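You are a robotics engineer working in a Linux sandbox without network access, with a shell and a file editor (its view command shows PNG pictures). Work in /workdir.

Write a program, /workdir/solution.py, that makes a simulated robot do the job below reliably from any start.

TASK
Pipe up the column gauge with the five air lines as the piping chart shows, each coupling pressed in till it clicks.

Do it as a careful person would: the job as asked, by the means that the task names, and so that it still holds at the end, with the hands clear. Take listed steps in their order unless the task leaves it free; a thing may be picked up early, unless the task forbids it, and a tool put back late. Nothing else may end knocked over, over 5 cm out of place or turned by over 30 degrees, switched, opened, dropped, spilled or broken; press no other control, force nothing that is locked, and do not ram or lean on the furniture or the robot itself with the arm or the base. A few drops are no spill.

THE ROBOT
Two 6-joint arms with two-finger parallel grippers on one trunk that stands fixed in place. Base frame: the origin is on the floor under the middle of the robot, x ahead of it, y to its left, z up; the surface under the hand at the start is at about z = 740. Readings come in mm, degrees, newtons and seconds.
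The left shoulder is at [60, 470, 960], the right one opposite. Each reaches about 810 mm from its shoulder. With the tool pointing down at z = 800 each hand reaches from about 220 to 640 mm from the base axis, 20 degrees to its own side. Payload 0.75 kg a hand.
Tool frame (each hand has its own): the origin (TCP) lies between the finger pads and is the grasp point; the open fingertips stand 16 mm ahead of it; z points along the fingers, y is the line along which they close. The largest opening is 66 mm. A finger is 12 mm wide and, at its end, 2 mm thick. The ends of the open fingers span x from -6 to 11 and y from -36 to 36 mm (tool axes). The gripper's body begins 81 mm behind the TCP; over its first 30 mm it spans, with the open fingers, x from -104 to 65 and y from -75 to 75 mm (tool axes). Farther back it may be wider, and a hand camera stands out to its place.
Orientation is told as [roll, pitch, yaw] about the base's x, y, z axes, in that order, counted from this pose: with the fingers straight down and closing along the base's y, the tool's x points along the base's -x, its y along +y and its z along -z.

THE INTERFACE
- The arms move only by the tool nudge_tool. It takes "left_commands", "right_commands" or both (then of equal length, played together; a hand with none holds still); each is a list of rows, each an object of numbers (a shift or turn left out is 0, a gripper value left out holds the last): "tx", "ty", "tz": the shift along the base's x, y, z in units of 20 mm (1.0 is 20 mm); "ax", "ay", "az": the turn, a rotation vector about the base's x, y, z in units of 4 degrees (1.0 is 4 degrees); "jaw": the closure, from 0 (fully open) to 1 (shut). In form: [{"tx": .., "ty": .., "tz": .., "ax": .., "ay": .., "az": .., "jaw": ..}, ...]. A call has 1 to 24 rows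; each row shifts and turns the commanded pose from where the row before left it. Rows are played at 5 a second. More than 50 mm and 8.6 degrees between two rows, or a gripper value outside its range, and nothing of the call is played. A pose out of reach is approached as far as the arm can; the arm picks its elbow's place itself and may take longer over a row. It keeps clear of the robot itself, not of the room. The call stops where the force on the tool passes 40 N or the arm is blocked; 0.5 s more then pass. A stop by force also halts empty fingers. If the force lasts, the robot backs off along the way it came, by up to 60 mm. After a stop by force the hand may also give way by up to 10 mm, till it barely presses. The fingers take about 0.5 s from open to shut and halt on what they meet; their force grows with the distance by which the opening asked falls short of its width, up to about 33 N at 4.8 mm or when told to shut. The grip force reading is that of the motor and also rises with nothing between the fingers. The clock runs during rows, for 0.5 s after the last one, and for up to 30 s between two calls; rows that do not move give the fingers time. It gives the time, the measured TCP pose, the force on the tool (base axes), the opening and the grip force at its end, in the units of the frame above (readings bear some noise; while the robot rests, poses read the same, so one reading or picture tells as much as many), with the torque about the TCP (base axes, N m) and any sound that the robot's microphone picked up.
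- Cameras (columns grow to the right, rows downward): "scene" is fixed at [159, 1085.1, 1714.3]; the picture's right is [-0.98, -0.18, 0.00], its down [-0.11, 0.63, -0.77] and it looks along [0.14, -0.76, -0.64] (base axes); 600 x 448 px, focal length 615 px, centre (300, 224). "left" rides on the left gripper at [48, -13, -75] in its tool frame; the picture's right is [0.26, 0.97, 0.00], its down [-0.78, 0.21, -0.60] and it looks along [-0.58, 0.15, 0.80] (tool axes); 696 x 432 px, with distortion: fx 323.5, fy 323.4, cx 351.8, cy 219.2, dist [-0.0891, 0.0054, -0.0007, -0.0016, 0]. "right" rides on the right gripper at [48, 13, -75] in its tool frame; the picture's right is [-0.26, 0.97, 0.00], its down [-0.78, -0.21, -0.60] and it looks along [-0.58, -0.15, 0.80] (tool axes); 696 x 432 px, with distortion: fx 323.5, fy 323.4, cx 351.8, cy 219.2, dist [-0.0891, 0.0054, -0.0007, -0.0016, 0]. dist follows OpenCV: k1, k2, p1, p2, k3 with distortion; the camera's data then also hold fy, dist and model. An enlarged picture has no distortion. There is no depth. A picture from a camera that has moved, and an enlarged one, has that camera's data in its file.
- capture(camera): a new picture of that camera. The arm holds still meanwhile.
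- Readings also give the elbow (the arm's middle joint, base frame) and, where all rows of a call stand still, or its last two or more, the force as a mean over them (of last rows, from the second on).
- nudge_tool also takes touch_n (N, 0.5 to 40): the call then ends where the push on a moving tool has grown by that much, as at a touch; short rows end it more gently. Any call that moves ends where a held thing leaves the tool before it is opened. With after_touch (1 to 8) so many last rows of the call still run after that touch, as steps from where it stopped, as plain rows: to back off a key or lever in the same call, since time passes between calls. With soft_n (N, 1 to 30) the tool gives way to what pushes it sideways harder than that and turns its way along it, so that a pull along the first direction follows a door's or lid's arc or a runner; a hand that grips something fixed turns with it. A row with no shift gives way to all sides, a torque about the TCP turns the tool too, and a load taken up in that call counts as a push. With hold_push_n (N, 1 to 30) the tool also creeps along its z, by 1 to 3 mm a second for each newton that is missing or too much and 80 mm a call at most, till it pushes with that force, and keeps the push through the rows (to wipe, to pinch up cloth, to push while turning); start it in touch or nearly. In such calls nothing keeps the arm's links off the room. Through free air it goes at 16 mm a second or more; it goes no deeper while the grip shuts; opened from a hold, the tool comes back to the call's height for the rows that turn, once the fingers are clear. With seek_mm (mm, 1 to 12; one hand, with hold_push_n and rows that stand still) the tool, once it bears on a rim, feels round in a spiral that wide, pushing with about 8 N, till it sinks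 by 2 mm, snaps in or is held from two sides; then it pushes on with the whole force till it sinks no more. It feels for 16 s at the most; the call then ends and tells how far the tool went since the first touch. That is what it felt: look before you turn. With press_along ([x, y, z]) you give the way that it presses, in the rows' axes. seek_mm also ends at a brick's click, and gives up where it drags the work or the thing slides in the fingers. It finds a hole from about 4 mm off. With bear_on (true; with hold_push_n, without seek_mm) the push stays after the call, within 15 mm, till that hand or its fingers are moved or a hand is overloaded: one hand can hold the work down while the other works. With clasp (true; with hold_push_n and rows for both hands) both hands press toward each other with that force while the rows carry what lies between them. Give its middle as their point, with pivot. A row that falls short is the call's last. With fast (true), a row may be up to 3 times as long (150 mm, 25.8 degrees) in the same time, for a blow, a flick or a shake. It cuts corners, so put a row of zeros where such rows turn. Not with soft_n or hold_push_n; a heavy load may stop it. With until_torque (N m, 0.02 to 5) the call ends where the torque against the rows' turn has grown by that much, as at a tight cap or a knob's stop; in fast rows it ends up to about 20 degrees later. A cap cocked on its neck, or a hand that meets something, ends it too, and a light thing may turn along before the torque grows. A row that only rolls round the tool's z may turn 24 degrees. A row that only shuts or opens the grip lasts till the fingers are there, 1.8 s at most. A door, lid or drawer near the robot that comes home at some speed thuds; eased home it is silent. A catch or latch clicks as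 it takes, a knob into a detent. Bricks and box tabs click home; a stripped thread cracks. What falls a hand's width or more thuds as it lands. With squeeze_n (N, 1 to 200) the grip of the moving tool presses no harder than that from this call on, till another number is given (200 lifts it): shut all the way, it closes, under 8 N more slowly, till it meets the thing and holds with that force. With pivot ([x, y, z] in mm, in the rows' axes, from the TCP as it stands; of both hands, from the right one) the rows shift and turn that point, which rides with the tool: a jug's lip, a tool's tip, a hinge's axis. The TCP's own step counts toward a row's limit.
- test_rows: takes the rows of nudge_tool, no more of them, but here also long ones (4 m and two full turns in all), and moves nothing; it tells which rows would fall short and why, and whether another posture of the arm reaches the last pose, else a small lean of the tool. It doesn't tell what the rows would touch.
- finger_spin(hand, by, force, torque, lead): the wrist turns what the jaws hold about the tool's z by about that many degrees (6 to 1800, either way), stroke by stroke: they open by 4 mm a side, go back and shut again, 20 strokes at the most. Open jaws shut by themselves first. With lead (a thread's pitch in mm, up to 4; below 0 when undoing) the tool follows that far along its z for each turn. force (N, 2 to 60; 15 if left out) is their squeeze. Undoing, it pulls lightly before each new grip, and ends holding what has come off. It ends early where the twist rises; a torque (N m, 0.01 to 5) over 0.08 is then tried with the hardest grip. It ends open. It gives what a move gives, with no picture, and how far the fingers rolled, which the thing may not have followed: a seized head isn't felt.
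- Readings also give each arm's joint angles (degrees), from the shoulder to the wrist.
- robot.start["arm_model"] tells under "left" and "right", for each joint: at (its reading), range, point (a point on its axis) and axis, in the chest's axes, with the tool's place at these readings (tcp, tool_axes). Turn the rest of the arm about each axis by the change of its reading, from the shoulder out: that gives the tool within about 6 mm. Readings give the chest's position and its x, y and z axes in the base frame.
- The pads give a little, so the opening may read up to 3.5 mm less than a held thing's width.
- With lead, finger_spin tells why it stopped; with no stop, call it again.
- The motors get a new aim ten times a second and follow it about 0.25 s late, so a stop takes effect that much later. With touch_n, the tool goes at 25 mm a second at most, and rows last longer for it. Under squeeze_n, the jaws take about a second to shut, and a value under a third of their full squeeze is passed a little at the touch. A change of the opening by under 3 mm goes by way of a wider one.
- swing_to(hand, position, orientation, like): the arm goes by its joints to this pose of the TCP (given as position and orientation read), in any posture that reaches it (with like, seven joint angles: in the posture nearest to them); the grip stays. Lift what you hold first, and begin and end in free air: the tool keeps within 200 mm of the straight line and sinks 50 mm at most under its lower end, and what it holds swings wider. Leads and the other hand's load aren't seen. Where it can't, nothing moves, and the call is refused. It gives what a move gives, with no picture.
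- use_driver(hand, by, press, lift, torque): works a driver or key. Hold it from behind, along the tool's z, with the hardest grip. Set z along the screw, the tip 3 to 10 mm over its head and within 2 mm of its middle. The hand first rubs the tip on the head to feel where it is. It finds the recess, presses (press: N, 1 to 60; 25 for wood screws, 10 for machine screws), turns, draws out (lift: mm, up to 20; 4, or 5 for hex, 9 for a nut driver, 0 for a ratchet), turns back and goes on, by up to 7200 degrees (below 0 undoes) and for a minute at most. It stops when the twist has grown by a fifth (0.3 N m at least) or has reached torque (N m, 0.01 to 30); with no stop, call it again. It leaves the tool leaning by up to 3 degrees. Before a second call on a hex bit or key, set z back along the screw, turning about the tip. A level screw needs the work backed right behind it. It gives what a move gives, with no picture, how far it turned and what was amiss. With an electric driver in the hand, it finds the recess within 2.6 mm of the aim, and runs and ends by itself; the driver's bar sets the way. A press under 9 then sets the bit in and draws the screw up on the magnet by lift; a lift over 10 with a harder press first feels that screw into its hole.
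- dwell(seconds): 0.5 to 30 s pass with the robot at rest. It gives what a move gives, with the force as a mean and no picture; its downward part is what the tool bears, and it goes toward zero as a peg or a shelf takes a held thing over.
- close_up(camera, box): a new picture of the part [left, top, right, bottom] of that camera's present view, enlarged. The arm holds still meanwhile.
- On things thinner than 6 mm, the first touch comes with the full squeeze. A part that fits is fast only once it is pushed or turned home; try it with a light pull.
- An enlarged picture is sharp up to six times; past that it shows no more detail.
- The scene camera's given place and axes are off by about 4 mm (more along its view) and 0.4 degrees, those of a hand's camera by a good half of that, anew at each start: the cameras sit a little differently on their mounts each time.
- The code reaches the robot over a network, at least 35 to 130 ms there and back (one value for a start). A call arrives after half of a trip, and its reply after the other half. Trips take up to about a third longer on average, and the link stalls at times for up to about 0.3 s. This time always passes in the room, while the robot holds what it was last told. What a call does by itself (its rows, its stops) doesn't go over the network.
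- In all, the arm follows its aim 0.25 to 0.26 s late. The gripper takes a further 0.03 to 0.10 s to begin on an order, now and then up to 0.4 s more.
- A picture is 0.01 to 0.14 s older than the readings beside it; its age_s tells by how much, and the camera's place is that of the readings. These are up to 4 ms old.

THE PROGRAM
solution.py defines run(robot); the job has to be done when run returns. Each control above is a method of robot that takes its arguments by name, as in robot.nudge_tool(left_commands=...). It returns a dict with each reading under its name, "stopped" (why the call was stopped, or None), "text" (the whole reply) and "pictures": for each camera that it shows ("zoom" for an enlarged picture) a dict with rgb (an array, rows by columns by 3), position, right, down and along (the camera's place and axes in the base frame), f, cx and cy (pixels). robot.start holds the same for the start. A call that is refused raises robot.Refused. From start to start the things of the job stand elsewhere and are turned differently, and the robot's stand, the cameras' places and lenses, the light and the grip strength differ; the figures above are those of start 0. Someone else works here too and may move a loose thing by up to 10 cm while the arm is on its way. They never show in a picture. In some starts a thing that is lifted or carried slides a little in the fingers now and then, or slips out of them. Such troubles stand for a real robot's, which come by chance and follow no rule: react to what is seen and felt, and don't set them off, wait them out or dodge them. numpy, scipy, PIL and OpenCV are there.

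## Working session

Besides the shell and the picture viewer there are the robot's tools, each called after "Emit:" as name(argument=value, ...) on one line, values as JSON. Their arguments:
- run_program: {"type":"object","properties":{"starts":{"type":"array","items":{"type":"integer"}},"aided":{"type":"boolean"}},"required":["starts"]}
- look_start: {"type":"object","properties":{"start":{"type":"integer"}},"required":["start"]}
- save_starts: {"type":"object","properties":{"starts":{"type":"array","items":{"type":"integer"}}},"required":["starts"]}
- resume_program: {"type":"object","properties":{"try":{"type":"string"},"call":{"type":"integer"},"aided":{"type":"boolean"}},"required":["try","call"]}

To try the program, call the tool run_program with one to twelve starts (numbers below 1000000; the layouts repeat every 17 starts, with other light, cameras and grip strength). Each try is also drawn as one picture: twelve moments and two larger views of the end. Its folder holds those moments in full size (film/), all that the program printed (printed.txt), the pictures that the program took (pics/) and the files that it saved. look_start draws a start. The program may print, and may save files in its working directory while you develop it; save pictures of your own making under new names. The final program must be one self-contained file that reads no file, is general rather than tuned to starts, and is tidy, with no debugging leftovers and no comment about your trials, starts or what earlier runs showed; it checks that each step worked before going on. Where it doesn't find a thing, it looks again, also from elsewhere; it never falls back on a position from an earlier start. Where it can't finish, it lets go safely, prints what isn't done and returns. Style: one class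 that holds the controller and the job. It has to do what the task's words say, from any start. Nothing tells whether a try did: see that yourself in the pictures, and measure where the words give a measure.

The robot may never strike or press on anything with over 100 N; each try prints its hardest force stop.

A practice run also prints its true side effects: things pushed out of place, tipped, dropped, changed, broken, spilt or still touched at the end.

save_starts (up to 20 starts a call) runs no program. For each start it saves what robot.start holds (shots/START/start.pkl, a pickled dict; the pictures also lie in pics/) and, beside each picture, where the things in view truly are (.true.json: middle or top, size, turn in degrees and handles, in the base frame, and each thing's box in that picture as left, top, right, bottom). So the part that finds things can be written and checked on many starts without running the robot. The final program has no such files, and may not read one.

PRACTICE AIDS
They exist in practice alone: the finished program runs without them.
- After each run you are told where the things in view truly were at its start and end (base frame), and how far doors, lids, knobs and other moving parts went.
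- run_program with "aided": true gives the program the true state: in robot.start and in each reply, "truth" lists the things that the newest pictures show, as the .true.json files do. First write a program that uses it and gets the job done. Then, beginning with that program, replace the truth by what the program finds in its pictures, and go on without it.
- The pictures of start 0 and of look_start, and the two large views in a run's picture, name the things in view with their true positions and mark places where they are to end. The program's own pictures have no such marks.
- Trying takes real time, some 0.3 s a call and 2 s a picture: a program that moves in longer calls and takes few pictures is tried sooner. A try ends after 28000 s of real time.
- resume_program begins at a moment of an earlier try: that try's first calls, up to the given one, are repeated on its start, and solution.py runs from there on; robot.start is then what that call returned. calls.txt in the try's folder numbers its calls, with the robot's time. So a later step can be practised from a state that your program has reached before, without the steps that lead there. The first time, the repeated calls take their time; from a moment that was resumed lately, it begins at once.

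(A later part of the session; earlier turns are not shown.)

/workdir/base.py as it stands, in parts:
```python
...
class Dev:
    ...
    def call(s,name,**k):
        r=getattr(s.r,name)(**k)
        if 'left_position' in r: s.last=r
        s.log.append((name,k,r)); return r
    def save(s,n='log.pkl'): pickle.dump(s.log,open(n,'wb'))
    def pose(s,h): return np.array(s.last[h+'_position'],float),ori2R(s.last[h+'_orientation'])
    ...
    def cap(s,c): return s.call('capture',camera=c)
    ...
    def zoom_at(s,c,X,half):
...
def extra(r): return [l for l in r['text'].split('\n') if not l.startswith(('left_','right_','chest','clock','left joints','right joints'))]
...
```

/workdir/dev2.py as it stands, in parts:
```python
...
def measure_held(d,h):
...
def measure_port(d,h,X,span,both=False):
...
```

```bash
cd /workdir && ls && cat base.py
```

```text
base.py
cal0.py
cal1.py
dev2.py
e1.py
fit.py
last.sh
mont.py
pics
runs
shots
show.sh
solution.py
start0
t.py
t2.py
tr.py
v
vis0.py
import numpy as np, cv2, pickle, time
from scipy.spatial.transform import Rotation as Rot
np.set_printoptions(precision=1,suppress=True,linewidth=170)
R0=np.diag([-1.,1,-1])
def rv(v): return Rot.from_rotvec(np.radians(v)).as_matrix()
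def logr(R): return np.degrees(Rot.from_matrix(R).as_rotvec())
def Ry(a): return rv([0,a,0])
def Rz(a): return rv([0,0,a])
def ori2R(o): return Rot.from_euler('xyz',o,degrees=True).as_matrix()@R0
def R2ori(R): return Rot.from_matrix(R@R0).as_euler('xyz',degrees=True)
SG={'left':-1,'right':1}
def shoulder(h): return np.array([60,-470.*SG[h],960])
def fk(h,q):
    s=SG[h]; B=Rz(s*q[0])
    w=shoulder(h)+B@(Ry(q[1])@[60,0,300]+Ry(q[1]+q[3])@[0,0,300])
    R=B@Ry(q[1]+q[3])@Rz(s*q[4])@Ry(q[5])@Rz(s*q[6])
    return w+199.7*R[:,2],R
LO=np.array([-175,-104,0,2,-175,-105,-175.]);HI=np.array([175,70,0,178,175,126,175.])
def ik(h,p,R):
    s=SG[h]; w=p-199.7*R[:,2]-shoulder(h)
    az=np.degrees(np.arctan2(w[1],w[0])); r=np.hypot(w[0],w[1]); d=np.hypot(r,w[2]); L1=np.hypot(60,300); L2=300
    if d>L1+L2-1: return []
    el=np.degrees(np.arctan2(r,w[2]))
    q2=el-np.degrees(np.arccos((L1**2+d*d-L2**2)/(2*L1*d)))-11.31
    f=el+np.degrees(np.arccos((L2**2+d*d-L1**2)/(2*L2*d)))
    M=(Rz(az)@Ry(f)).T@R
    out=[]
    for sg in (1,-1):
        b=sg*np.degrees(np.arccos(np.clip(M[2,2],-1,1)))
        a=np.degrees(np.arctan2(sg*M[1,2],sg*M[0,2])); c=np.degrees(np.arctan2(sg*M[2,1],-sg*M[2,0]))
        q=np.array([s*az,q2,0,f-q2,s*a,b,s*c])
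        if np.all(q>=LO) and np.all(q<=HI): out.append(q)
    return out
def Rpick(yaw,lean):
    a=np.array([np.cos(np.radians(yaw)),np.sin(np.radians(yaw)),0]); l=np.radians(lean)
    z=np.sin(l)*a+np.cos(l)*np.array([0,0,-1.]); x=np.cos(l)*a+np.sin(l)*np.array([0,0,1.])
    return np.array([x,np.cross(z,x),z]).T
def Rins(az,theta):
    return Rz(az)@Ry(-theta)@R0
class Dev:
    def __init__(s,robot):
        s.r=robot; s.last=robot.start; s.log=[('start',{},robot.start)]
        s.cmd={h:s.pose(h) for h in SG}
    def call(s,name,**k):
        r=getattr(s.r,name)(**k)
        if 'left_position' in r: s.last=r
        s.log.append((name,k,r)); return r
    def save(s,n='log.pkl'): pickle.dump(s.log,open(n,'wb'))
    def pose(s,h): return np.array(s.last[h+'_position'],float),ori2R(s.last[h+'_orientation'])
    def q(s,h): return np.array(s.last[h+'_joint angles'],float)
    def rows(s,h,poses,jaw=None,**k):
        p,R=s.cmd[h]; rows=[]
        for p2,R2 in poses:
            t=(p2-p)/20; a=logr(R2@R.T)/4
            row=dict(tx=float(t[0]),ty=float(t[1]),tz=float(t[2]),ax=float(a[0]),ay=float(a[1]),az=float(a[2]))
            if jaw is not None: row['jaw']=jaw
            rows.append(row); p,R=p2,R2
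        for i in range(0,len(rows),24):
            r=s.call('nudge_tool',**{h+'_commands':rows[i:i+24]},**k)
            if r['stopped']:
                print('STOP',r['stopped']); s.cmd[h]=s.pose(h); return r
        s.cmd[h]=(p,R); return r
    def line(s,h,p2,R2=None,step=30,astep=7,hold=0,**k):
        p,R=s.cmd[h]; p2=np.array(p2,float)
        if R2 is None: R2=R
        a=logr(R2@R.T); n=int(max(1,np.ceil(np.linalg.norm(p2-p)/step),np.ceil(np.linalg.norm(a)/astep)))
        return s.rows(h,[(p+(p2-p)*i/n,rv(a*i/n)@R) for i in range(1,n+1)]+[(p2,R2)]*hold,**k)
    def rel(s,h,d,**k): return s.line(h,s.cmd[h][0]+d,**k)
    def err(s,h):
        p,R=s.pose(h); return np.r_[p-s.cmd[h][0],logr(R@s.cmd[h][1].T)]
    def show(s,h,tag=''):
        print(tag,'p',s.pose(h)[0],'err',s.err(h),'q',s.q(h),'F',s.last[h+'_contact_force'],'w',s.last[h+'_grip_width'],flush=True)
    def cap(s,c): return s.call('capture',camera=c)
    def zoom(s,c,box): return s.call('close_up',camera=c,box=[float(b) for b in box])
    def zoom_at(s,c,X,half):
        if c=='scene': p=s.r.start['pictures']['scene']; pos=p['position']; R=np.array([p['right'],p['down'],p['along']]).T
        else:
            p=s.r.start['pictures'][c]; P0=np.array(s.r.start[c+'_position']); Rs=ori2R(s.r.start[c+'_orientation'])
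            P,Rn=s.pose(c); pos=P+Rn@Rs.T@(p['position']-P0); R=Rn@Rs.T@np.array([p['right'],p['down'],p['along']]).T
        Y=(np.array(X)-pos)@R; H,W=p['rgb'].shape[:2]
        u=p['cx']+p['f']*Y[0]/Y[2]; v=p['cy']+p['f']*Y[1]/Y[2]; w=min(p['f']*half/Y[2],W/2); hh=w*H/W
        u=np.clip(u,w,W-w); v=np.clip(v,hh,H-hh)
        return s.zoom(c,[u-w,v-hh,u+w,v+hh])
def truth(r,name): return [t for t in r.get('truth',[]) if t['name']==name]
def extra(r): return [l for l in r['text'].split('\n') if not l.startswith(('left_','right_','chest','clock','left joints','right joints'))]
def coupling(r,col,near):
    c=min(truth(r,col+' coupling'),key=lambda t:np.linalg.norm(np.array(t['centre'])-near))
    C=np.array(c['centre']); e=min(truth(r,col+' air line')[0]['corners'],key=lambda x:abs(np.linalg.norm(C-x)-21))
    y=c['yaw']+90; a=np.array([np.cos(np.radians(y)),np.sin(np.radians(y)),0])
    if a@(C-e)<0: a=-a; y+=180
    return C,a,y
def goto(s,h,p,R,n=2,tol=1.0,**k):
    p=np.array(p,float); s.line(h,p,R,**k)
    for i in range(n):
        m,Rm=s.pose(h)
        if np.linalg.norm(p-m)<tol: break
        s.line(h,s.cmd[h][0]+p-m,R@Rm.T@s.cmd[h][1],hold=1)
Dev.goto=goto
def jaw(s,h,j,**k): return s.call('nudge_tool',**{h+'_commands':[{'jaw':j}]},**k)
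Dev.jaw=jaw
```

```bash
cd /workdir && cat fit.py && cat dev2.py && cat e1.py && cat vis0.py show.sh last.sh mont.py; ls runs
```

```text
import numpy as np, cv2
from types import SimpleNamespace
from scipy.spatial.transform import Rotation as Rot
def rv(v): return Rot.from_rotvec(np.radians(v)).as_matrix()
def unit(v): return v/np.linalg.norm(v,axis=-1,keepdims=True)
def make_view(p):
    R=np.array([p['right'],p['down'],p['along']],float).T; U,_,V=np.linalg.svd(R)
    return SimpleNamespace(rgb=p['rgb'],p=np.array(p['position'],float),R=U@V,f=np.array([p['f'],p.get('fy',p['f'])]),c=np.array([p['cx'],p['cy']])-0.5,dist=np.array(p.get('dist',np.zeros(5)),float))
def project(v,X):
    Y=(X-v.p)@v.R; z=np.maximum(Y[...,2],1.0); x,y=Y[...,0]/z,Y[...,1]/z
    k1,k2,p1,p2,k3=v.dist; r=np.minimum(x*x+y*y,3.0); g=1+r*(k1+r*(k2+r*k3))
    return np.stack([x*g+2*p1*x*y+p2*(r+2*x*x),y*g+p1*(r+2*y*y)+2*p2*x*y],-1)*v.f+v.c
def rays(v,uv):
    K=np.array([[v.f[0],0,v.c[0]],[0,v.f[1],v.c[1]],[0,0,1]])
    n=cv2.undistortPoints(np.array(uv,float).reshape(-1,1,2),K,v.dist)[:,0]
    return np.c_[n,np.ones(len(n))]@v.R.T
def sample(img,uv):
    m=uv.reshape(-1,uv.shape[-2],2).astype(np.float32)
    out=np.concatenate([cv2.remap(img,m[i:i+30000],None,cv2.INTER_LINEAR,borderMode=cv2.BORDER_REPLICATE) for i in range(0,len(m),30000)])
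    return out.reshape(uv.shape[:-1]+img.shape[2:])
NUT=dict(R=10.4,ch=1.2,cz=0.65,H=7.2,rd=4.6,zd=0.26)
CPL=dict(rn=3.4,ct=0.95,Ln=13.,cs=0.5,Ls=25.,rs=7.,rc=7.,cr=1.2)
def arc(r,z,a0,a1,n):
    a=np.linspace(a0,a1,n); return np.c_[r*np.cos(a),r*np.sin(a),np.full(n,z)]
def nut_outline(eye,S=NUT):
    V=np.concatenate([arc(r,z,0,5*np.pi/3,6) for r,z in ((S['R']-S['ch'],0),(S['R'],-S['cz']),(S['R'],-S['H']))])
    w=unit(eye); e1=unit(np.cross([0,0,1.],w)+[1e-6,0,0]); e2=np.cross(w,e1)
    D=V-eye; q=np.c_[D@e1,D@e2]/-(D@w)[:,None]
    hull=cv2.convexHull((q*1000).astype(np.float32),returnPoints=False)[:,0]
    cur=[]
    for i,j in zip(hull,np.roll(hull,-1)):
        L=np.linalg.norm(q[i]-q[j])*np.linalg.norm(eye)
        if L<2.5 or min(i,j)>=12: continue
        t=np.linspace(0.7/L,1-0.7/L,int(L/0.8))[:,None]; P=V[i]+t*(V[j]-V[i])
        cur.append((P,P-[0,0,-S['H']/2],1,'bot' if min(i,j)>=12 else 'side' if max(i,j)>=12 else 'top'))
    P=arc(S['rd'],S['zd'],0,2*np.pi*39/40,40); cur.append((P,-P,1,'disc'))
    return cur
def coupling_outline(eye,S=CPL):
    az=np.arctan2(eye[1],eye[0]); rho=np.hypot(eye[0],eye[1]); cur=[]; top=21.5
    for r,s0,s1,kind,nm in ((S['rn'],S['ct']+.5,S['Ln']-3,1,'nose'),(S['rs'],S['Ln']+S['cs']+.5,S['Ls']-.5,0,'sleeve'),(S['rc'],S['Ls']+1,43-S['cr']-1,0,'collar')):
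        for sg in (-1,1):
            a=az+sg*np.arccos(r/rho); z=top-np.arange(s0,s1,0.6); P=np.c_[np.full(len(z),r*np.cos(a)),np.full(len(z),r*np.sin(a)),z]
            cur.append((P,P*[1,1,0],kind,nm))
    up=np.array([0,0,1.])
    P=arc(S['rn']-S['ct'],top,az-1.1,az+1.1,9); cur.append((P,up+0*P,1,'tip'))
    P=arc(S['rs']-S['cs'],top-S['Ln'],az-1.2,az+1.2,24); cur.append((P,up+0*P,0,'rim'))
    P=arc(S['rc'],top-S['Ls'],az-1.3,az+1.3,26); cur.append((P,up+0*P,0,'joint'))
    return cur
def edge_points(v,outline,p,R):
    cur=outline((v.p-p)@R)
    P=np.concatenate([c[0] for c in cur]); T=np.concatenate([np.gradient(c[0],axis=0) for c in cur]); O=np.concatenate([c[1] for c in cur])
    kind=np.concatenate([[c[2]]*len(c[0]) for c in cur]); name=np.concatenate([[c[3]]*len(c[0]) for c in cur])
    uv=project(v,p+P@R.T); t=unit(project(v,p+(P+.01*unit(T))@R.T)-uv); n=np.c_[t[:,1],-t[:,0]]
    n*=np.sign(np.sum(n*(project(v,p+(P+.01*unit(O))@R.T)-uv),1))[:,None]
    return P,uv,n,kind,name
def channels(v):
    L=np.log(v.rgb.astype(np.float32)+25)
    return np.dstack([L,L[...,0]-L[...,2]])
def strength(g,kind):
    return np.where(kind==1,-g[...,3],np.sqrt(np.sum(g[...,:3]**2,-1)/3))
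def inside(v,uv,m=2):
    H,W=v.rgb.shape[:2]; return (uv[...,0]>m)&(uv[...,1]>m)&(uv[...,0]<W-1-m)&(uv[...,1]<H-1-m)
def coarse(v,outline,poses,span):
    px=v.f[0]/((poses[0][0]-v.p)@v.R[:,2]); s=max(0.3*px,1.0)
    C=cv2.GaussianBlur(channels(v),(0,0),s)*np.float32(s*2.5)
    gx,gy=cv2.Sobel(C,-1,1,0,scale=1/8),cv2.Sobel(C,-1,0,1,scale=1/8)
    g=np.arange(-span*px,span*px+1,1.3*s); sh=np.stack(np.meshgrid(g,g),-1).reshape(-1,2); best=(-9,None)
    for p,R in poses:
        P,uv,n,kind,_=edge_points(v,outline,p,R); uv,n,kind=uv[::2],n[::2],kind[::2]
        q=uv+sh[:,None]; e=strength(sample(gx,q)*n[:,:1]+sample(gy,q)*n[:,1:],kind)
        sc=(np.tanh(e/0.35)*inside(v,q)*(1+kind)).sum(1)/(1+kind).sum(); i=sc.argmax()
        if sc[i]>best[0]:
            d=(p-v.p)@v.R[:,2]; best=(sc[i],v.p+rays(v,project(v,p)+sh[i])[0]*d,R)
    return best
def refine(v,outline,p,R,prior,sigma,reaches=(1.2,0.8,0.5,0.3,0.3)):
    px=v.f[0]/((p-v.p)@v.R[:,2]); C=cv2.GaussianBlur(channels(v),(0,0),0.9); sigma=np.array(sigma,float)
    for reach in reaches:
        P,uv,n,kind,name=edge_points(v,outline,p,R)
        m=max(reach*px,2.5); t=np.arange(-np.ceil(m)-2,np.ceil(m)+2.1,0.5); tang=np.c_[-n[:,1],n[:,0]]
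        prof=np.mean([sample(C,(uv+k*0.15*px*tang)[:,None]+t[:,None]*n[:,None]) for k in (-2,-1,0,1,2)],0)
        e=strength(prof[:,4:]-prof[:,:-4],kind[:,None]); t=t[2:-2]
        peak=np.zeros(e.shape,bool); peak[:,1:-1]=(e[:,1:-1]>=e[:,:-2])&(e[:,1:-1]>e[:,2:])
        i=np.clip((peak*np.minimum(e,0.25+0.2*e)*np.exp(-0.5*(t/m)**2)).argmax(1),1,len(t)-2); k=np.arange(len(i))
        a,b,c=e[k,i-1],e[k,i],e[k,i+1]; off=t[i]+0.25*(a-c)/np.minimum(a-2*b+c,-1e-6)*peak[k,i]
        w0=np.clip((b-0.02)/0.1,0,1)*peak[k,i]*inside(v,uv); goal=uv+off[:,None]*n
        for it in range(5):
            def res(x): return np.sum((project(v,p+R@x[:3]+P@(R@rv(x[3:])).T)-goal)*n,1)/px
            r=res(np.zeros(6)); J=np.array([(res(np.eye(6)[j]*0.01)-r)/0.01 for j in range(6)]).T
            sc=max(reach/(2+it),0.07,0.7/px); w=w0/(1+(r/sc)**2)**2/max(0.12,1.2/px)**2
            x0=np.r_[(p-prior[0])@R,np.degrees(Rot.from_matrix(prior[1].T@R).as_rotvec())]
            H=J.T@(J*w[:,None])+np.diag(sigma**-2); x=-np.linalg.solve(H,J.T@(w*r)+x0/sigma**2)
            p,R=p+R@x[:3],R@rv(x[3:])
    good=(np.abs(r)<max(0.12,1.0/px))&(w0>0.3)
    return SimpleNamespace(p=p,R=R,good=good,r=r,name=name,uv=uv,goal=goal,w=w0,cov=np.linalg.inv(H),share=good.mean())
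def draw(v,*fs):
    im=v.rgb[...,::-1].copy()
    for f in fs:
        for u,g in zip(f.uv,f.good): cv2.circle(im,(int(u[0]*16),int(u[1]*16)),14,(0,255,0) if g else (0,0,255),-1,cv2.LINE_AA,4)
    return im
def report(f): return ' '.join('%s %.2f(%d%%)'%(n,-np.median(f.r[(f.name==n)&(f.w>.3)]) if ((f.name==n)&(f.w>.3)).any() else 9,100*f.good[f.name==n].mean()) for n in np.unique(f.name))
def qof(h,p,R,near):
    s=ik(h,p,R); return min(s,key=lambda q:np.abs(q-near).sum()) if s else near*np.nan
def lag(d,h):
    q=d.q(h); return (qof(h,*d.cmd[h],q)-qof(h,*d.pose(h),q))[[0,1,3,4,5,6]]
def zoomX(d,h,X,margin=1.12,zmax=6):
    if not hasattr(d,'wide'): d.wide={}
    if h not in d.wide:
        v=make_view(d.cap(h)['pictures'][h]); p,R=d.pose(h); d.wide[h]=(v,(v.p-p)@R,R.T@v.R)
    v,o,M=d.wide[h]; p,R=d.pose(h); v.p=p+R@o; v.R=R@M
    uv=project(v,np.array(X)); lo,hi=uv.min(0),uv.max(0); c=(lo+hi)/2; hw=max((hi-lo)[0]/2*margin,(hi-lo)[1]/2*margin*696/432,348/zmax); hh=hw*432/696
    c=np.clip(c,[hw,hh],[696-hw,432-hh])
    r=d.zoom(h,[c[0]-hw,c[1]-hh,c[0]+hw,c[1]+hh]); z=make_view(r['pictures']['zoom']); z.truth=r.get('truth'); return z
def ball(c,r): return np.array(c)+r*np.r_[np.eye(3),-np.eye(3)]
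N=[0]
def dump(v,*f):
    N[0]+=1; cv2.imwrite('fit%02d.png'%N[0],draw(v,*f))
def measure_held(d,h):
    tp,Rt=d.pose(h); poses=[]
    for th in range(40,80,5):
        Rc=Rt@Ry(th)
        for z in (6,9,12): poses.append((tp+Rt@[0,0,z]+Rc[:,2]*8,Rc))
    c,Rc=poses[10]; v=zoomX(d,h,np.r_[ball(c+Rc[:,2]*22,6),ball(c-Rc[:,2]*10,7)])
    sc,p,R=coarse(v,coupling_outline,poses,8)
    f=refine(v,coupling_outline,p,R,(p,R),[10,10,10,8,8,.01]); dump(v,f)
    d.held=((f.p-tp)@Rt,Rt.T@f.R)
    print('HELD %.2f'%sc,np.round(d.held[0],2).tolist(),logr(d.held[1]),'%.2f'%f.share,report(f))
def measure_port(d,h,X,span,both=False):
    tp,Rt=d.pose(h); c=tp+Rt@d.held[0]; Rc=Rt@d.held[1]
    v=zoomX(d,h,np.r_[ball(X-[0,0,3],9+span/2),ball(c,4)] if both else ball(X-[0,0,3],10+span)); w=unit(X-v.p)
    sc,p,R=coarse(v,nut_outline,[(X+w*k,Rz(-1)) for k in np.arange(-span,span+1,4)],span)
    f=refine(v,nut_outline,p,R,(p,R),[10,10,10,6,6,10]); fs=[f]
    if both:
        g=refine(v,coupling_outline,c,Rc,(c,Rc),[1,1,1,2,2,.01]); fs.append(g); print('   held drift',(g.p-c)@Rt,logr(Rc.T@g.R),'%.2f'%g.share); c,Rc=g.p,g.R
    dump(v,*fs); tip=c+21.5*Rc[:,2]
    t=min(truth({'truth':v.truth or []},d.col+' coupling')+[dict(centre=[0,0,0],tilt=0)],key=lambda t:np.linalg.norm(t['centre']-tp))
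    print('PORT %.2f'%sc,f.p,logr(f.R),'%.2f'%f.share,'tip-port',(tip-f.p)@f.R,'tilt',np.degrees(Rc[:,2]@f.R)[:2],'true',t['centre'],t['tilt'])
    return f
def aim(d,f,off):
    Rh=d.held[1]; tp,Rt=d.pose(d.h); a=Rt@Rh[:,2]; b=-f.R[:,2]
    R=Rot.from_rotvec(np.cross(a,b)).as_matrix()@Rt
    return f.p+f.R@off-R@(d.held[0]+21.5*Rh[:,2]),R
def servo(d,h,p,R,n=8,tol=0.5,gain=1.0,v=False):
    for i in range(n):
        m,Rm=d.pose(h); e=p-m; a=logr(R@Rm.T)
        if v: print('     e',e,a,'lag',lag(d,h))
        if np.linalg.norm(e)<tol and np.linalg.norm(a)<1: break
        d.line(h,d.cmd[h][0]+gain*e,rv(a*gain)@d.cmd[h][1],step=10)
def pick(d,h,col,near,lean=33,back=5):
    C,a,y=coupling(d.last if 'truth' in d.last else d.r.start,col,near)
    R=Rpick(y,lean); tcp=C-a*back-11.6*R[:,2]
    d.line(h,tcp+[0,0,150],R); d.jaw(h,0.5)
    d.goto(h,tcp+[0,0,25],R,n=1)
    v=zoomX(d,h,ball(C,36)); w=unit(C-v.p); up=np.array([0,0,1.])
    fr=lambda a: np.array([np.cross(up,a),up,a]).T
    sc,p,Rc=coarse(v,coupling_outline,[(C+w*k,fr(Rz(y+b)[:,0])) for k in (-8,-4,0,4,8) for b in (-6,-3,0,3,6)],14)
    f=refine(v,coupling_outline,p,Rc,(p,Rc),[10,10,10,8,8,.01]); dump(v,f); print('TABLE',f.p-C,f.R[:,2],f.share)
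    tcp=f.p-f.R[:,2]*back-11.6*R[:,2]
    servo(d,h,tcp+[0,0,10],R,n=3,tol=1)
    r=d.rel(h,[0,0,-30],step=5,touch_n=5); d.show(h,'touch'); print(d.pose(h)[0]-tcp)
    r=d.jaw(h,1.0); d.line(h,d.pose(h)[0]+[0,0,110],step=15); d.col=col; d.h=h
JJ=[0,1,3,4,5,6]
def run(robot):
    d=Dev(robot); h='left'; rng=np.random.default_rng(0); out=[]
    try:
        d.line(h,[520,300,900],Rins(-10,57),step=20,astep=6)
        q0=qof(h,*d.cmd[h],d.q(h)); x=np.zeros(6); t=time.time()
        for i in range(70):
            if i%7==0: dirn=rng.choice([-1,1],6)*rng.uniform(.1,.45,6)*[.6,1,1,1.3,1,1.3]
            x=x+dirn; q=q0.copy(); q[JJ]+=x
            d.rows(h,[fk(h,q)]*(1 if i<35 else 3))
            m=qof(h,*d.pose(h),q)[JJ]-q0[JJ]
            out.append(np.r_[x,m])
            if i%7==6: d.call('dwell',seconds=2); out.append(np.r_[x,qof(h,*d.pose(h),q)[JJ]-q0[JJ]])
        np.save('o.npy',np.array(out)); print(time.time()-t,d.last['clock'])
    finally: d.save()
from base import *
from fit import *
import mont
def pics(run):
    L=pickle.load(open(run+'/log.pkl','rb')); last=L[0][2]; out=[]
    for i,(n,k,r) in enumerate(L):
        if 'left_position' in r: last=r
        for c,p in r['pictures'].items():
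            cam=make_view(p); cam.name=k.get('camera',c); cam.state=last; cam.i=i; cam.zoom=c=='zoom'; cam.truth=r.get('truth'); out.append(cam)
    return out
#!/bin/bash
cd /workdir; D=$(./last.sh); python3 mont.py v/a.png ${1:-3} ${2:-0.9} $(ls $D/fit*.png | tail -n ${3:-12})
#!/bin/bash
ls -d /workdir/runs/* | sort | tail -n ${1:-1}
import sys, cv2, numpy as np
def mont(files, out, cols=2, scale=1.0):
    ims=[cv2.imread(f) if isinstance(f,str) else f for f in files]
    ims=[cv2.resize(i,None,fx=scale,fy=scale,interpolation=cv2.INTER_CUBIC if scale>1 else cv2.INTER_AREA) for i in ims]
    h=max(i.shape[0] for i in ims); w=max(i.shape[1] for i in ims)
    rows=(len(ims)+cols-1)//cols
    M=np.zeros((rows*h,cols*w,3),np.uint8)
    for k,i in enumerate(ims):
        M[(k//cols)*h:(k//cols)*h+i.shape[0],(k%cols)*w:(k%cols)*w+i.shape[1]]=i
    cv2.imwrite(out,M)
if __name__=='__main__':
    mont(sys.argv[4:],sys.argv[1],int(sys.argv[2]),float(sys.argv[3]))
002_start10
003_start4
004_start4
005_start4
006_start4
007_start4
008_start4
008_start9
```

```bash
cd /workdir && cat runs/007_start4/calls.txt | cut -c1-200; cat runs/007_start4/printed.txt | cut -c1-260; ls runs/007_start4
```

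```text
1 2.6 s nudge_tool
2 6.2 s nudge_tool
3 7.2 s nudge_tool
4 8.9 s nudge_tool
5 9.9 s nudge_tool
6 10.0 s capture
7 10.1 s close_up
8 12.7 s nudge_tool
9 14.1 s nudge_tool
10 15.1 s nudge_tool
11 17.3 s nudge_tool
12 17.4 s close_up
13 22.1 s nudge_tool
14 23.1 s nudge_tool
15 23.2 s close_up
16 23.8 s close_up
17 25.8 s nudge_tool
18 26.9 s nudge_tool
19 27.7 s nudge_tool
20 28.5 s nudge_tool
21 29.3 s nudge_tool
22 30.1 s nudge_tool
23 30.9 s nudge_tool
24 31.7 s nudge_tool
25 32.5 s nudge_tool
26 33.4 s nudge_tool
27 34.4 s nudge_tool
28 35.2 s nudge_tool
29 36.0 s nudge_tool
30 36.8 s nudge_tool
31 37.6 s nudge_tool
32 38.4 s nudge_tool
33 39.3 s nudge_tool
34 39.4 s close_up
35 40.6 s nudge_tool
36 41.4 s nudge_tool
37 42.2 s nudge_tool
38 43.1 s nudge_tool
39 43.9 s nudge_tool
40 44.8 s nudge_tool
41 45.6 s nudge_tool
42 46.4 s nudge_tool
43 46.5 s close_up
44 47.4 s nudge_tool
45 48.2 s nudge_tool
46 49.1 s nudge_tool
47 50.0 s nudge_tool
48 50.8 s nudge_tool
49 51.6 s nudge_tool
50 52.4 s nudge_tool
51 53.3 s nudge_tool
52 53.4 s close_up
53 54.3 s nudge_tool
54 55.1 s nudge_tool
55 55.9 s nudge_tool
56 56.8 s nudge_tool
57 57.5 s nudge_tool
58 58.4 s nudge_tool
59 59.2 s nudge_tool
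60 60.0 s nudge_tool
61 60.8 s nudge_tool
62 61.6 s nudge_tool
63 62.4 s nudge_tool
64 63.2 s nudge_tool
65 64.1 s nudge_tool
66 64.9 s nudge_tool
67 65.0 s close_up
TABLE [-0.4  8.9  1.9] [0.1 1.  0. ] 0.9657142857142857
STOP stopped in row 4 (left hand): the force on the tool changed by as much as was asked; the commanded pose now lies on the row's line, as far along as the tool got
touch p [403.2 529.1 757.9] err [0. 0. 0. 0. 0. 0.] q [  8.7  28.8   0.  125.3 -57.5  41.  -42.9] F [1.5, -0.6, 5.2] w 32.9
[-2.6 -0.6 -0.6]
HELD 0.70 [6.01, 0.24, 14.76] [-1.4 57.6  0.8] 0.78 collar -0.00(80%) joint -0.00(92%) nose 0.00(100%) rim 0.07(37%) sleeve -0.01(66%) tip 0.00(100%)
HELD 0.63 [5.2, 0.54, 15.55] [-1.6 57.6  0.8] 0.71 collar -0.01(66%) joint -0.01(96%) nose -0.02(63%) rim 0.12(50%) sleeve -0.03(72%) tip -0.01(100%)
PORT 0.38 [587.3 452.  793.1] [-2.7 -1.9 -7.6] 0.52 tip-port [-40.9   8.1   1.7] tilt [-3.1  3.5] true [537.0, 468.0, 808.0] 3
     e [3.9 0.1 4.8] [ 0.5 -1.5 -1. ] lag [-0.1  0.  -0.8 -0.2  0.7 -1. ]
     e [-0.3  1.1  0.3] [ 0.1 -0.1  0.2] lag [-0.2 -0.1 -0.6  0.1  0.6 -1.3]
     e [-0.8  0.2  0. ] [0.  0.1 0.1] lag [-0.2 -0.2 -0.4 -0.   0.5 -1.2]
     e [-0.3 -0.6  0.3] [-0.   0.   0.2] lag [-0.1 -0.3 -0.2  0.2  0.4 -1.3]
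     e [-1.2 -1.3  0.1] [ 0.1  0.1 -0.2] lag [ 0.  -0.5  0.   0.1  0.3 -1.3]
     e [-0.5 -1.2  1. ] [ 0.1 -0.  -0.3] lag [ 0.1 -0.8  0.1 -0.2  0.3 -1.2]
     e [ 0.8 -0.   1.7] [-0.  -0.3  0.1] lag [ 0.2 -0.9  0.1  0.2  0.3 -1.4]
     e [1.6 0.4 2.4] [ 0.2 -0.7  0.1] lag [ 0.2 -1.1  0.1  0.8  0.3 -2.2]
     e [ 1.1  0.2 -5. ] [-0.2 -0.4  0. ] lag [ 0.2 -1.2  0.1  1.3  0.4 -2.4]
     e [-1.6  0.8 -8.8] [-0.1  1.  -0. ] lag [ 0.  -0.2 -0.1  0.9  0.4 -2.2]
     e [-0.3  0.3 -0.9] [-0.1  0.1 -0.2] lag [-0.1  0.  -0.2  0.5  0.6 -2. ]
     e [-0.1  0.6  0.7] [-0.1 -0.  -0. ] lag [-0.2 -0.  -0.2  0.3  0.8 -1.8]
     e [0.3 0.7 1. ] [-0.1 -0.2  0. ] lag [-0.3 -0.1 -0.3  0.3  1.  -1.8]
     e [ 0.1 -0.6  0.1] [ 0.2  0.  -0.1] lag [-0.2 -0.2 -0.3  0.1  0.8 -1.7]
     e [-0.1 -0.6  0. ] [ 0.2  0.  -0. ] lag [-0.1 -0.3 -0.3  0.1  0.6 -1.8]
     e [-0.2 -0.7  0. ] [ 0.   0.1 -0.1] lag [-0.  -0.3 -0.2 -0.   0.5 -1.6]
   held drift [-0.2 -0.7 -0.6] [0.4 0.4 0. ] 0.59
PORT 0.64 [602.  447.2 787.2] [-0.4 -3.2 -1.8] 1.00 tip-port [-14.8   5.1  16.4] tilt [-1.7 -2.6] true [575.0, 456.0, 818.0] 3
     e [13.5 -7.4 -9. ] [ 2.4 -1.3  0.1] lag [ 0.1 -0.4 -0.2 -0.3  0.3 -1.2]
     e [ 2.6  0.5 -1.1] [-0.2 -0.4  0.4] lag [ 0.1  0.1 -0.5  0.7  0.3 -2. ]
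     e [-0.6 -0.7  0.4] [ 0.  -0.1 -0.2] lag [ 0.2 -0.  -0.4  0.8  0.5 -2.2]
     e [-0.8 -0.7  0.3] [ 0.  -0.  -0.2] lag [ 0.2 -0.1 -0.3  0.6  0.6 -2.2]
     e [-1.   0.1 -1. ] [0.  0.4 0.2] lag [ 0.2 -0.3 -0.1  0.5  0.3 -1.9]
     e [-0.7 -0.2 -0.1] [-0.2  0.3  0.3] lag [ 0.3 -0.4  0.1  0.6  0.2 -1.5]
     e [-0.5 -0.3  0.6] [-0.2  0.  -0.1] lag [ 0.2 -0.5  0.2  0.5  0.4 -1.4]
     e [-0.5  0.1  0.3] [-0.1  0.1 -0.1] lag [ 0.2 -0.5  0.3  0.2  0.5 -1.1]
   held drift [-0.1 -0.6 -0.5] [ 0.4 -0.1  0. ] 0.54
PORT 0.71 [602.2 447.9 786.5] [-0.4 -3.1 -1.8] 1.00 tip-port [-0.5 -1.2  6.6] tilt [ 0.  -0.3] true [589.0, 449.0, 808.0] 1
     e [ 0.1  0.8 -4.2] [-0.   0.1 -0. ] lag [ 0.1 -0.6  0.3  0.1  0.6 -1. ]
     e [ 0.8  1.4 -3.6] [-0.   0.   0.1] lag [-0.   0.1  0.   0.4  0.7 -1.5]
     e [2.5 1.1 1.5] [ 0.2 -0.5  0.1] lag [-0.1  0.1 -0.4  0.5  0.7 -1.7]
     e [ 0.7 -0.1  1.1] [ 0.3  0.  -0.2] lag [-0.   0.  -0.6 -0.1  0.5 -1.4]
     e [ 1.3 -0.6  2. ] [ 0.1 -0.2 -0.2] lag [ 0.  -0.1 -0.9 -0.4  0.4 -1. ]
     e [0.9 0.3 2.3] [-0.  -0.4 -0.1] lag [-0.  -0.3 -1.  -0.4  0.6 -1.1]
     e [-0.9  1.  -0. ] [-0.1  0.1  0.4] lag [-0.1 -0.4 -0.7  0.1  0.5 -1.3]
     e [-2.1  0.  -1.2] [0.1 0.4 0.1] lag [-0.1 -0.6 -0.3 -0.   0.3 -1.3]
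   held drift [ 0.  -1.1 -0.6] [0.5 0.2 0. ] 0.55
PORT 0.67 [601.4 447.7 786.3] [-0.6 -3.3 -2.7] 0.85 tip-port [0.9 1.6 2.1] tilt [-0.7 -0. ] true [590.0, 452.0, 803.0] 1
tip [1.5 2.1 1.7] F [-1.1, 0.0, 1.1] [ 0.1 -0.3  0.1  0.7  0.6 -1.8] []
tip [ 1.1  1.9 -0.9] F [-3.0, 0.1, 1.4] [ 0.1 -0.2 -0.1  0.6  0.6 -1.9] []
tip [ 1.8  1.  -1.3] F [-5.1, 0.5, 5.0] [ 0.   0.  -0.1  0.4  0.3 -1.8] []
tip [ 2.   0.8 -1.5] F [-7.0, -0.4, 8.2] [ 0.1  0.4 -0.1  0.7  0.2 -2.2] []
tip [ 2.9  0.8 -1.5] F [-9.1, -0.8, 10.6] [ 0.1  0.6 -0.2  0.5 -0.  -2.3] []
tip [ 3.7  0.2 -1.8] F [-8.1, -1.9, 11.9] [ 0.1  0.8 -0.1  0.6 -0.2 -2.5] []
tip [ 5.5 -0.6 -2.4] F [-7.1, 0.6, 14.5] [-0.1  1.  -0.   0.3 -0.2 -2.4] []
tip [ 5.1 -1.1 -7.3] F [-6.8, -0.5, 13.1] [-0.2  0.8 -0.   0.2 -0.1 -2. ] []
tip [ 5.6 -1.3 -7.6] F [-9.2, -0.7, 15.8] [-0.1  1.1 -0.   0.4 -0.2 -2.5] []
tip [ 6.6 -1.9 -8.1] F [-10.9, -1.4, 18.7] [-0.1  1.2 -0.   0.1 -0.5 -2.3] []
tip [ 7.3 -2.2 -8.4] F [-11.8, 0.0, 21.2] [-0.1  1.5 -0.1  0.  -0.8 -2.1] []
tip [ 7.9 -2.3 -9.2] F [-11.9, -1.2, 22.0] [-0.1  1.7 -0.1  0.1 -0.7 -2.4] []
tip [  8.9  -2.9 -11.7] F [-9.8, -2.5, 21.0] [-0.2  1.7  0.1  0.3 -0.8 -2.5] []
tip [  9.2  -3.4 -16.8] F [-7.4, -1.2, 19.0] [-0.3  1.4  0.2  0.2 -0.8 -2.1] []
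   held drift [ 0.3 -0.   0.2] [ 1.4  0.1 -0. ] 0.15
PORT 0.28 [602.1 449.  786.4] [-0.4 -2.9 -1.6] 0.66 tip-port [  8.3  -4.5 -17.6] tilt [ 1.9 -1.8] true [593.0, 448.0, 794.0] 12
calls.txt
film
film.png
fit01.png
fit02.png
fit03.png
fit04.png
fit05.png
fit06.png
fit07.png
fit08.png
log.pkl
pics
printed.txt
solution.py
```

View /workdir/start0/pics/000_scene.png

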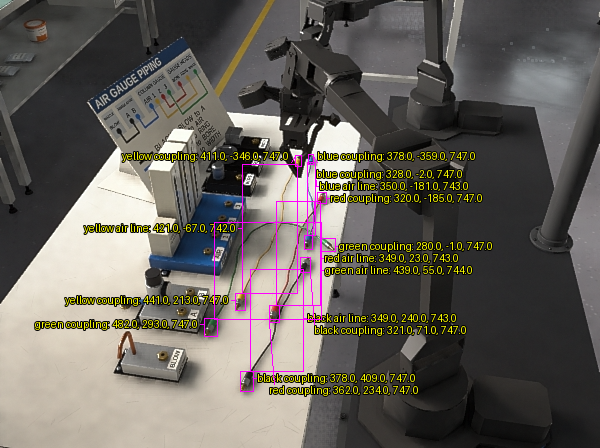

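```bash
cd /workdir && cat > e1.py <<'EOF'
def run(robot):
    d=Dev(robot); h='left'; d.h=h; d.col='black'
    try:
        measure_held(d,h)
        f=measure_port(d,h,np.array([602.2,447.9,786.5]),3,True)
        def tip():
            tp,Rt=d.pose(h); return (tp+Rt@(d.held[0]+21.5*d.held[1][:,2])-f.p)@f.R
        r=d.call('nudge_tool',left_commands=[{}]*3,hold_push_n=18,press_along=list(map(float,-f.R[:,2])),seek_mm=4)
        print(tip(),r['left_contact_force'],extra(r),r['clock'])
        measure_port(d,h,f.p,3,True)
        r=d.call('nudge_tool',left_commands=[{}]*10,hold_push_n=25,press_along=list(map(float,-f.R[:,2])))
        print(tip(),r['left_contact_force'],extra(r),r['clock'])
        measure_port(d,h,f.p,3,True)
        d.zoom_at('scene',f.p,50) if 'scene' in robot.start['pictures'] else d.cap('scene')
    finally: d.save()
EOF
cat base.py fit.py dev2.py e1.py > solution.py
```

```text
(no output)
```

Emit:
resume_program(try="007_start4", call=42, aided=true)

```text
start 4: the program ran to its end; ended at 53 s after 8 calls; force stops 0; side effects: ag black line a is still touched; picture: runs/009_start4/film.png
truly, at the start (base frame, mm): black air line middle [385.0, 362.0, 743.0]; black coupling middle [408.0, 532.0, 747.0], turned -10.0 degrees; black coupling middle [363.0, 192.0, 747.0], turned -10.0 degrees; blue air line middle [409.0, -147.0, 743.0]; blue coupling middle [382.0, 33.0, 747.0], turned 2.0 degrees; blue coupling middle [431.0, -327.0, 747.0], turned -1.0 degrees; yellow air line middle [497.0, 90.0, 742.0]; yellow coupling middle [507.0, 372.0, 747.0], turned -5.0 degrees; yellow coupling middle [488.0, -191.0, 747.0], turned -4.0 degrees; red air line middle [414.0, 46.0, 743.0]; red coupling middle [418.0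, 256.0, 747.0], turned -8.0 degrees; red coupling middle [382.0, -159.0, 747.0], turned -108.0 degrees; green air line middle [447.0, 51.0, 742.0]; green coupling middle [464.0, 322.0, 747.0], turned -4.0 degrees; green coupling middle [430.0, -220.0, 747.0], turned -3.0 degrees
truly, at the end (base frame, mm): black air line middle [525.0, 353.0, 791.0]; black coupling middle [591.0, 450.0, 789.0], turned -35.0 degrees; blue air line middle [409.0, -147.0, 743.0]; blue coupling middle [382.0, 33.0, 747.0], turned 2.0 degrees; blue coupling middle [431.0, -327.0, 747.0], turned -1.0 degrees; yellow air line middle [497.0, 90.0, 742.0]; yellow coupling middle [507.0, 372.0, 747.0], turned -5.0 degrees; yellow coupling middle [488.0, -191.0, 747.0], turned -4.0 degrees; red air line middle [414.0, 46.0, 743.0]; red coupling middle [382.0, -159.0, 747.0], turned -108.0 degrees; green air line middle [447.0, 51.0, 742.0]; green coupling middle [430.0, -220.0, 747.0], turned -3.0 degrees
HELD 0.71 [5.23, -0.5, 14.97] [-1.1 58.1  0.6] 0.76 collar -0.02(64%) joint -0.01(88%) nose -0.02(100%) rim 0.11(58%) sleeve -0.02(69%) tip -0.02(100%)
   held drift [ 0.2 -0.2 -0.2] [-0.  -0.3 -0. ] 0.58
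PORT 0.75 [602.  447.7 786.5] [-0.4 -3.  -1.7] 1.00 tip-port [-1.  -1.3  5.7] tilt [-0.3 -0.3] true [589.0, 449.0, 807.0] 1
[  1.5   0.1 -12.4] [-3.9, 0.7, 4.5] ['the left tool went since the first touch: [2.3, 1.2, -12.7]', 'heard: snap', 'stopped in row 3 (left hand): it sank and bears again, or is held from two sides; the commanded pose is now the measured one'] 50.1
   held drift [-0.7  0.6  0.8] [ 0.8  3.5 -0. ] 0.45
PORT 0.37 [602.4 448.6 785.4] [ 0.3 -1.5  1.7] 0.49 tip-port [  1.4  -0.6 -11.1] tilt [-0.9 -0.5] true [591.0, 450.0, 789.0] 3
[  5.6  -1.3 -16.8] [-23.8, 1.2, 25.0] [] 53.0
   held drift [ 1.5  0.4 -0.4] [-2.5 -0.2 -0. ] 0.15
PORT 0.39 [602.8 449.2 785.4] [ 0.9 -0.8 -0.6] 0.49 tip-port [  5.4  -1.7 -16.5] tilt [ 6.8 -0.7] true [591.0, 450.0, 789.0] 3
```

```bash
cd /workdir && python3 mont.py v/a.png 2 1.0 shots/0/pics/000_left.png shots/0/pics/000_right.png shots/7/pics/000_left.png shots/7/pics/000_right.png; ls shots/0/pics; python3 -c "
import pickle
L=pickle.load(open('runs/009_start4/log.pkl','rb'))
for n,k,r in L:
    if n=='nudge_tool': print({a:b for a,b in r.items() if a not in ('pictures','truth')}); break
"
```

```text
000_left.json
000_left.png
000_left.true.json
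000_right.json
000_right.png
000_right.true.json
000_scene.json
000_scene.png
000_scene.true.json
{'stopped': 'stopped in row 3 (left hand): it sank and bears again, or is held from two sides; the commanded pose is now the measured one', 'text': "clock: 50.1\nleft_position: [594.0, 454.7, 807.3]\nleft_orientation: [-0.3, -62.2, -33.9]\nleft_contact_force: [-3.9, 0.7, 4.5]\nleft_mean force: [-3.19, 0.4, 7.59]\nleft_ft_torque: [0.07, 0.0, 0.04]\nleft_grip_width: 12.6\nleft_grasp_force: 33.0\nleft_joint angles: [-12.2, 39.4, 0.0, 108.3, 112.6, 43.9, -146.0]\nleft_elbow: [292.0, 519.6, 1154.7]\nright_position: [298.8, -348.9, 1052.3]\nright_orientation: [-0.5, 1.0, 0.1]\nright_contact_force: [-0.1, -0.2, 1.0]\nright_mean force: [0.01, -0.01, -0.01]\nright_ft_torque: [-0.01, -0.03, -0.02]\nright_grip_width: 65.8\nright_grasp_force: 0.1\nright_joint angles: [26.9, -16.5, 0.0, 108.9, 0.0, 88.7, 26.8]\nright_elbow: [34.4, -482.7, 1263.1]\nleft joints allow a turn about the tool's z of: [30.0, -320.0]\nthe left tool went since the first touch: [2.3, 1.2, -12.7]\nchest position: [-0.2, -0.2, 959.9]\nchest axes: [[1.0, 0.0, 0.0002], [0.0, 1.0, 0.0001], [-0.0002, -0.0001, 1.0]]\nheard: snap\nstopped in row 3 (left hand): it sank and bears again, or is held from two sides; the commanded pose is now the measured one", 'clock': 50.1, 'left_position': [594.0, 454.7, 807.3], 'left_orientation': [-0.3, -62.2, -33.9], 'left_contact_force': [-3.9, 0.7, 4.5], 'left_mean force': [-3.19, 0.4, 7.59], 'left_ft_torque': [0.07, 0.0, 0.04], 'left_grip_width': 12.6, 'left_grasp_force': 33.0, 'left_joint angles': [-12.2, 39.4, 0.0, 108.3, 112.6, 43.9, -146.0], 'left_elbow': [292.0, 519.6, 1154.7], 'right_position': [298.8, -348.9, 1052.3], 'right_orientation': [-0.5, 1.0, 0.1], 'right_contact_force':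 [-0.1, -0.2, 1.0], 'right_mean force': [0.01, -0.01, -0.01], 'right_ft_torque': [-0.01, -0.03, -0.02], 'right_grip_width': 65.8, 'right_grasp_force': 0.1, 'right_joint angles': [26.9, -16.5, 0.0, 108.9, 0.0, 88.7, 26.8], 'right_elbow': [34.4, -482.7, 1263.1], "left joints allow a turn about the tool's z of": [30.0, -320.0], 'the left tool went since the first touch': [2.3, 1.2, -12.7], 'chest position': [-0.2, -0.2, 959.9], 'chest axes': [[1.0, 0.0, 0.0002], [0.0, 1.0, 0.0001], [-0.0002, -0.0001, 1.0]], 'heard': 'snap', 'stopped in row 3 (left hand)': 'it sank and bears again, or is held from two sides; the commanded pose is now the measured one'}
```

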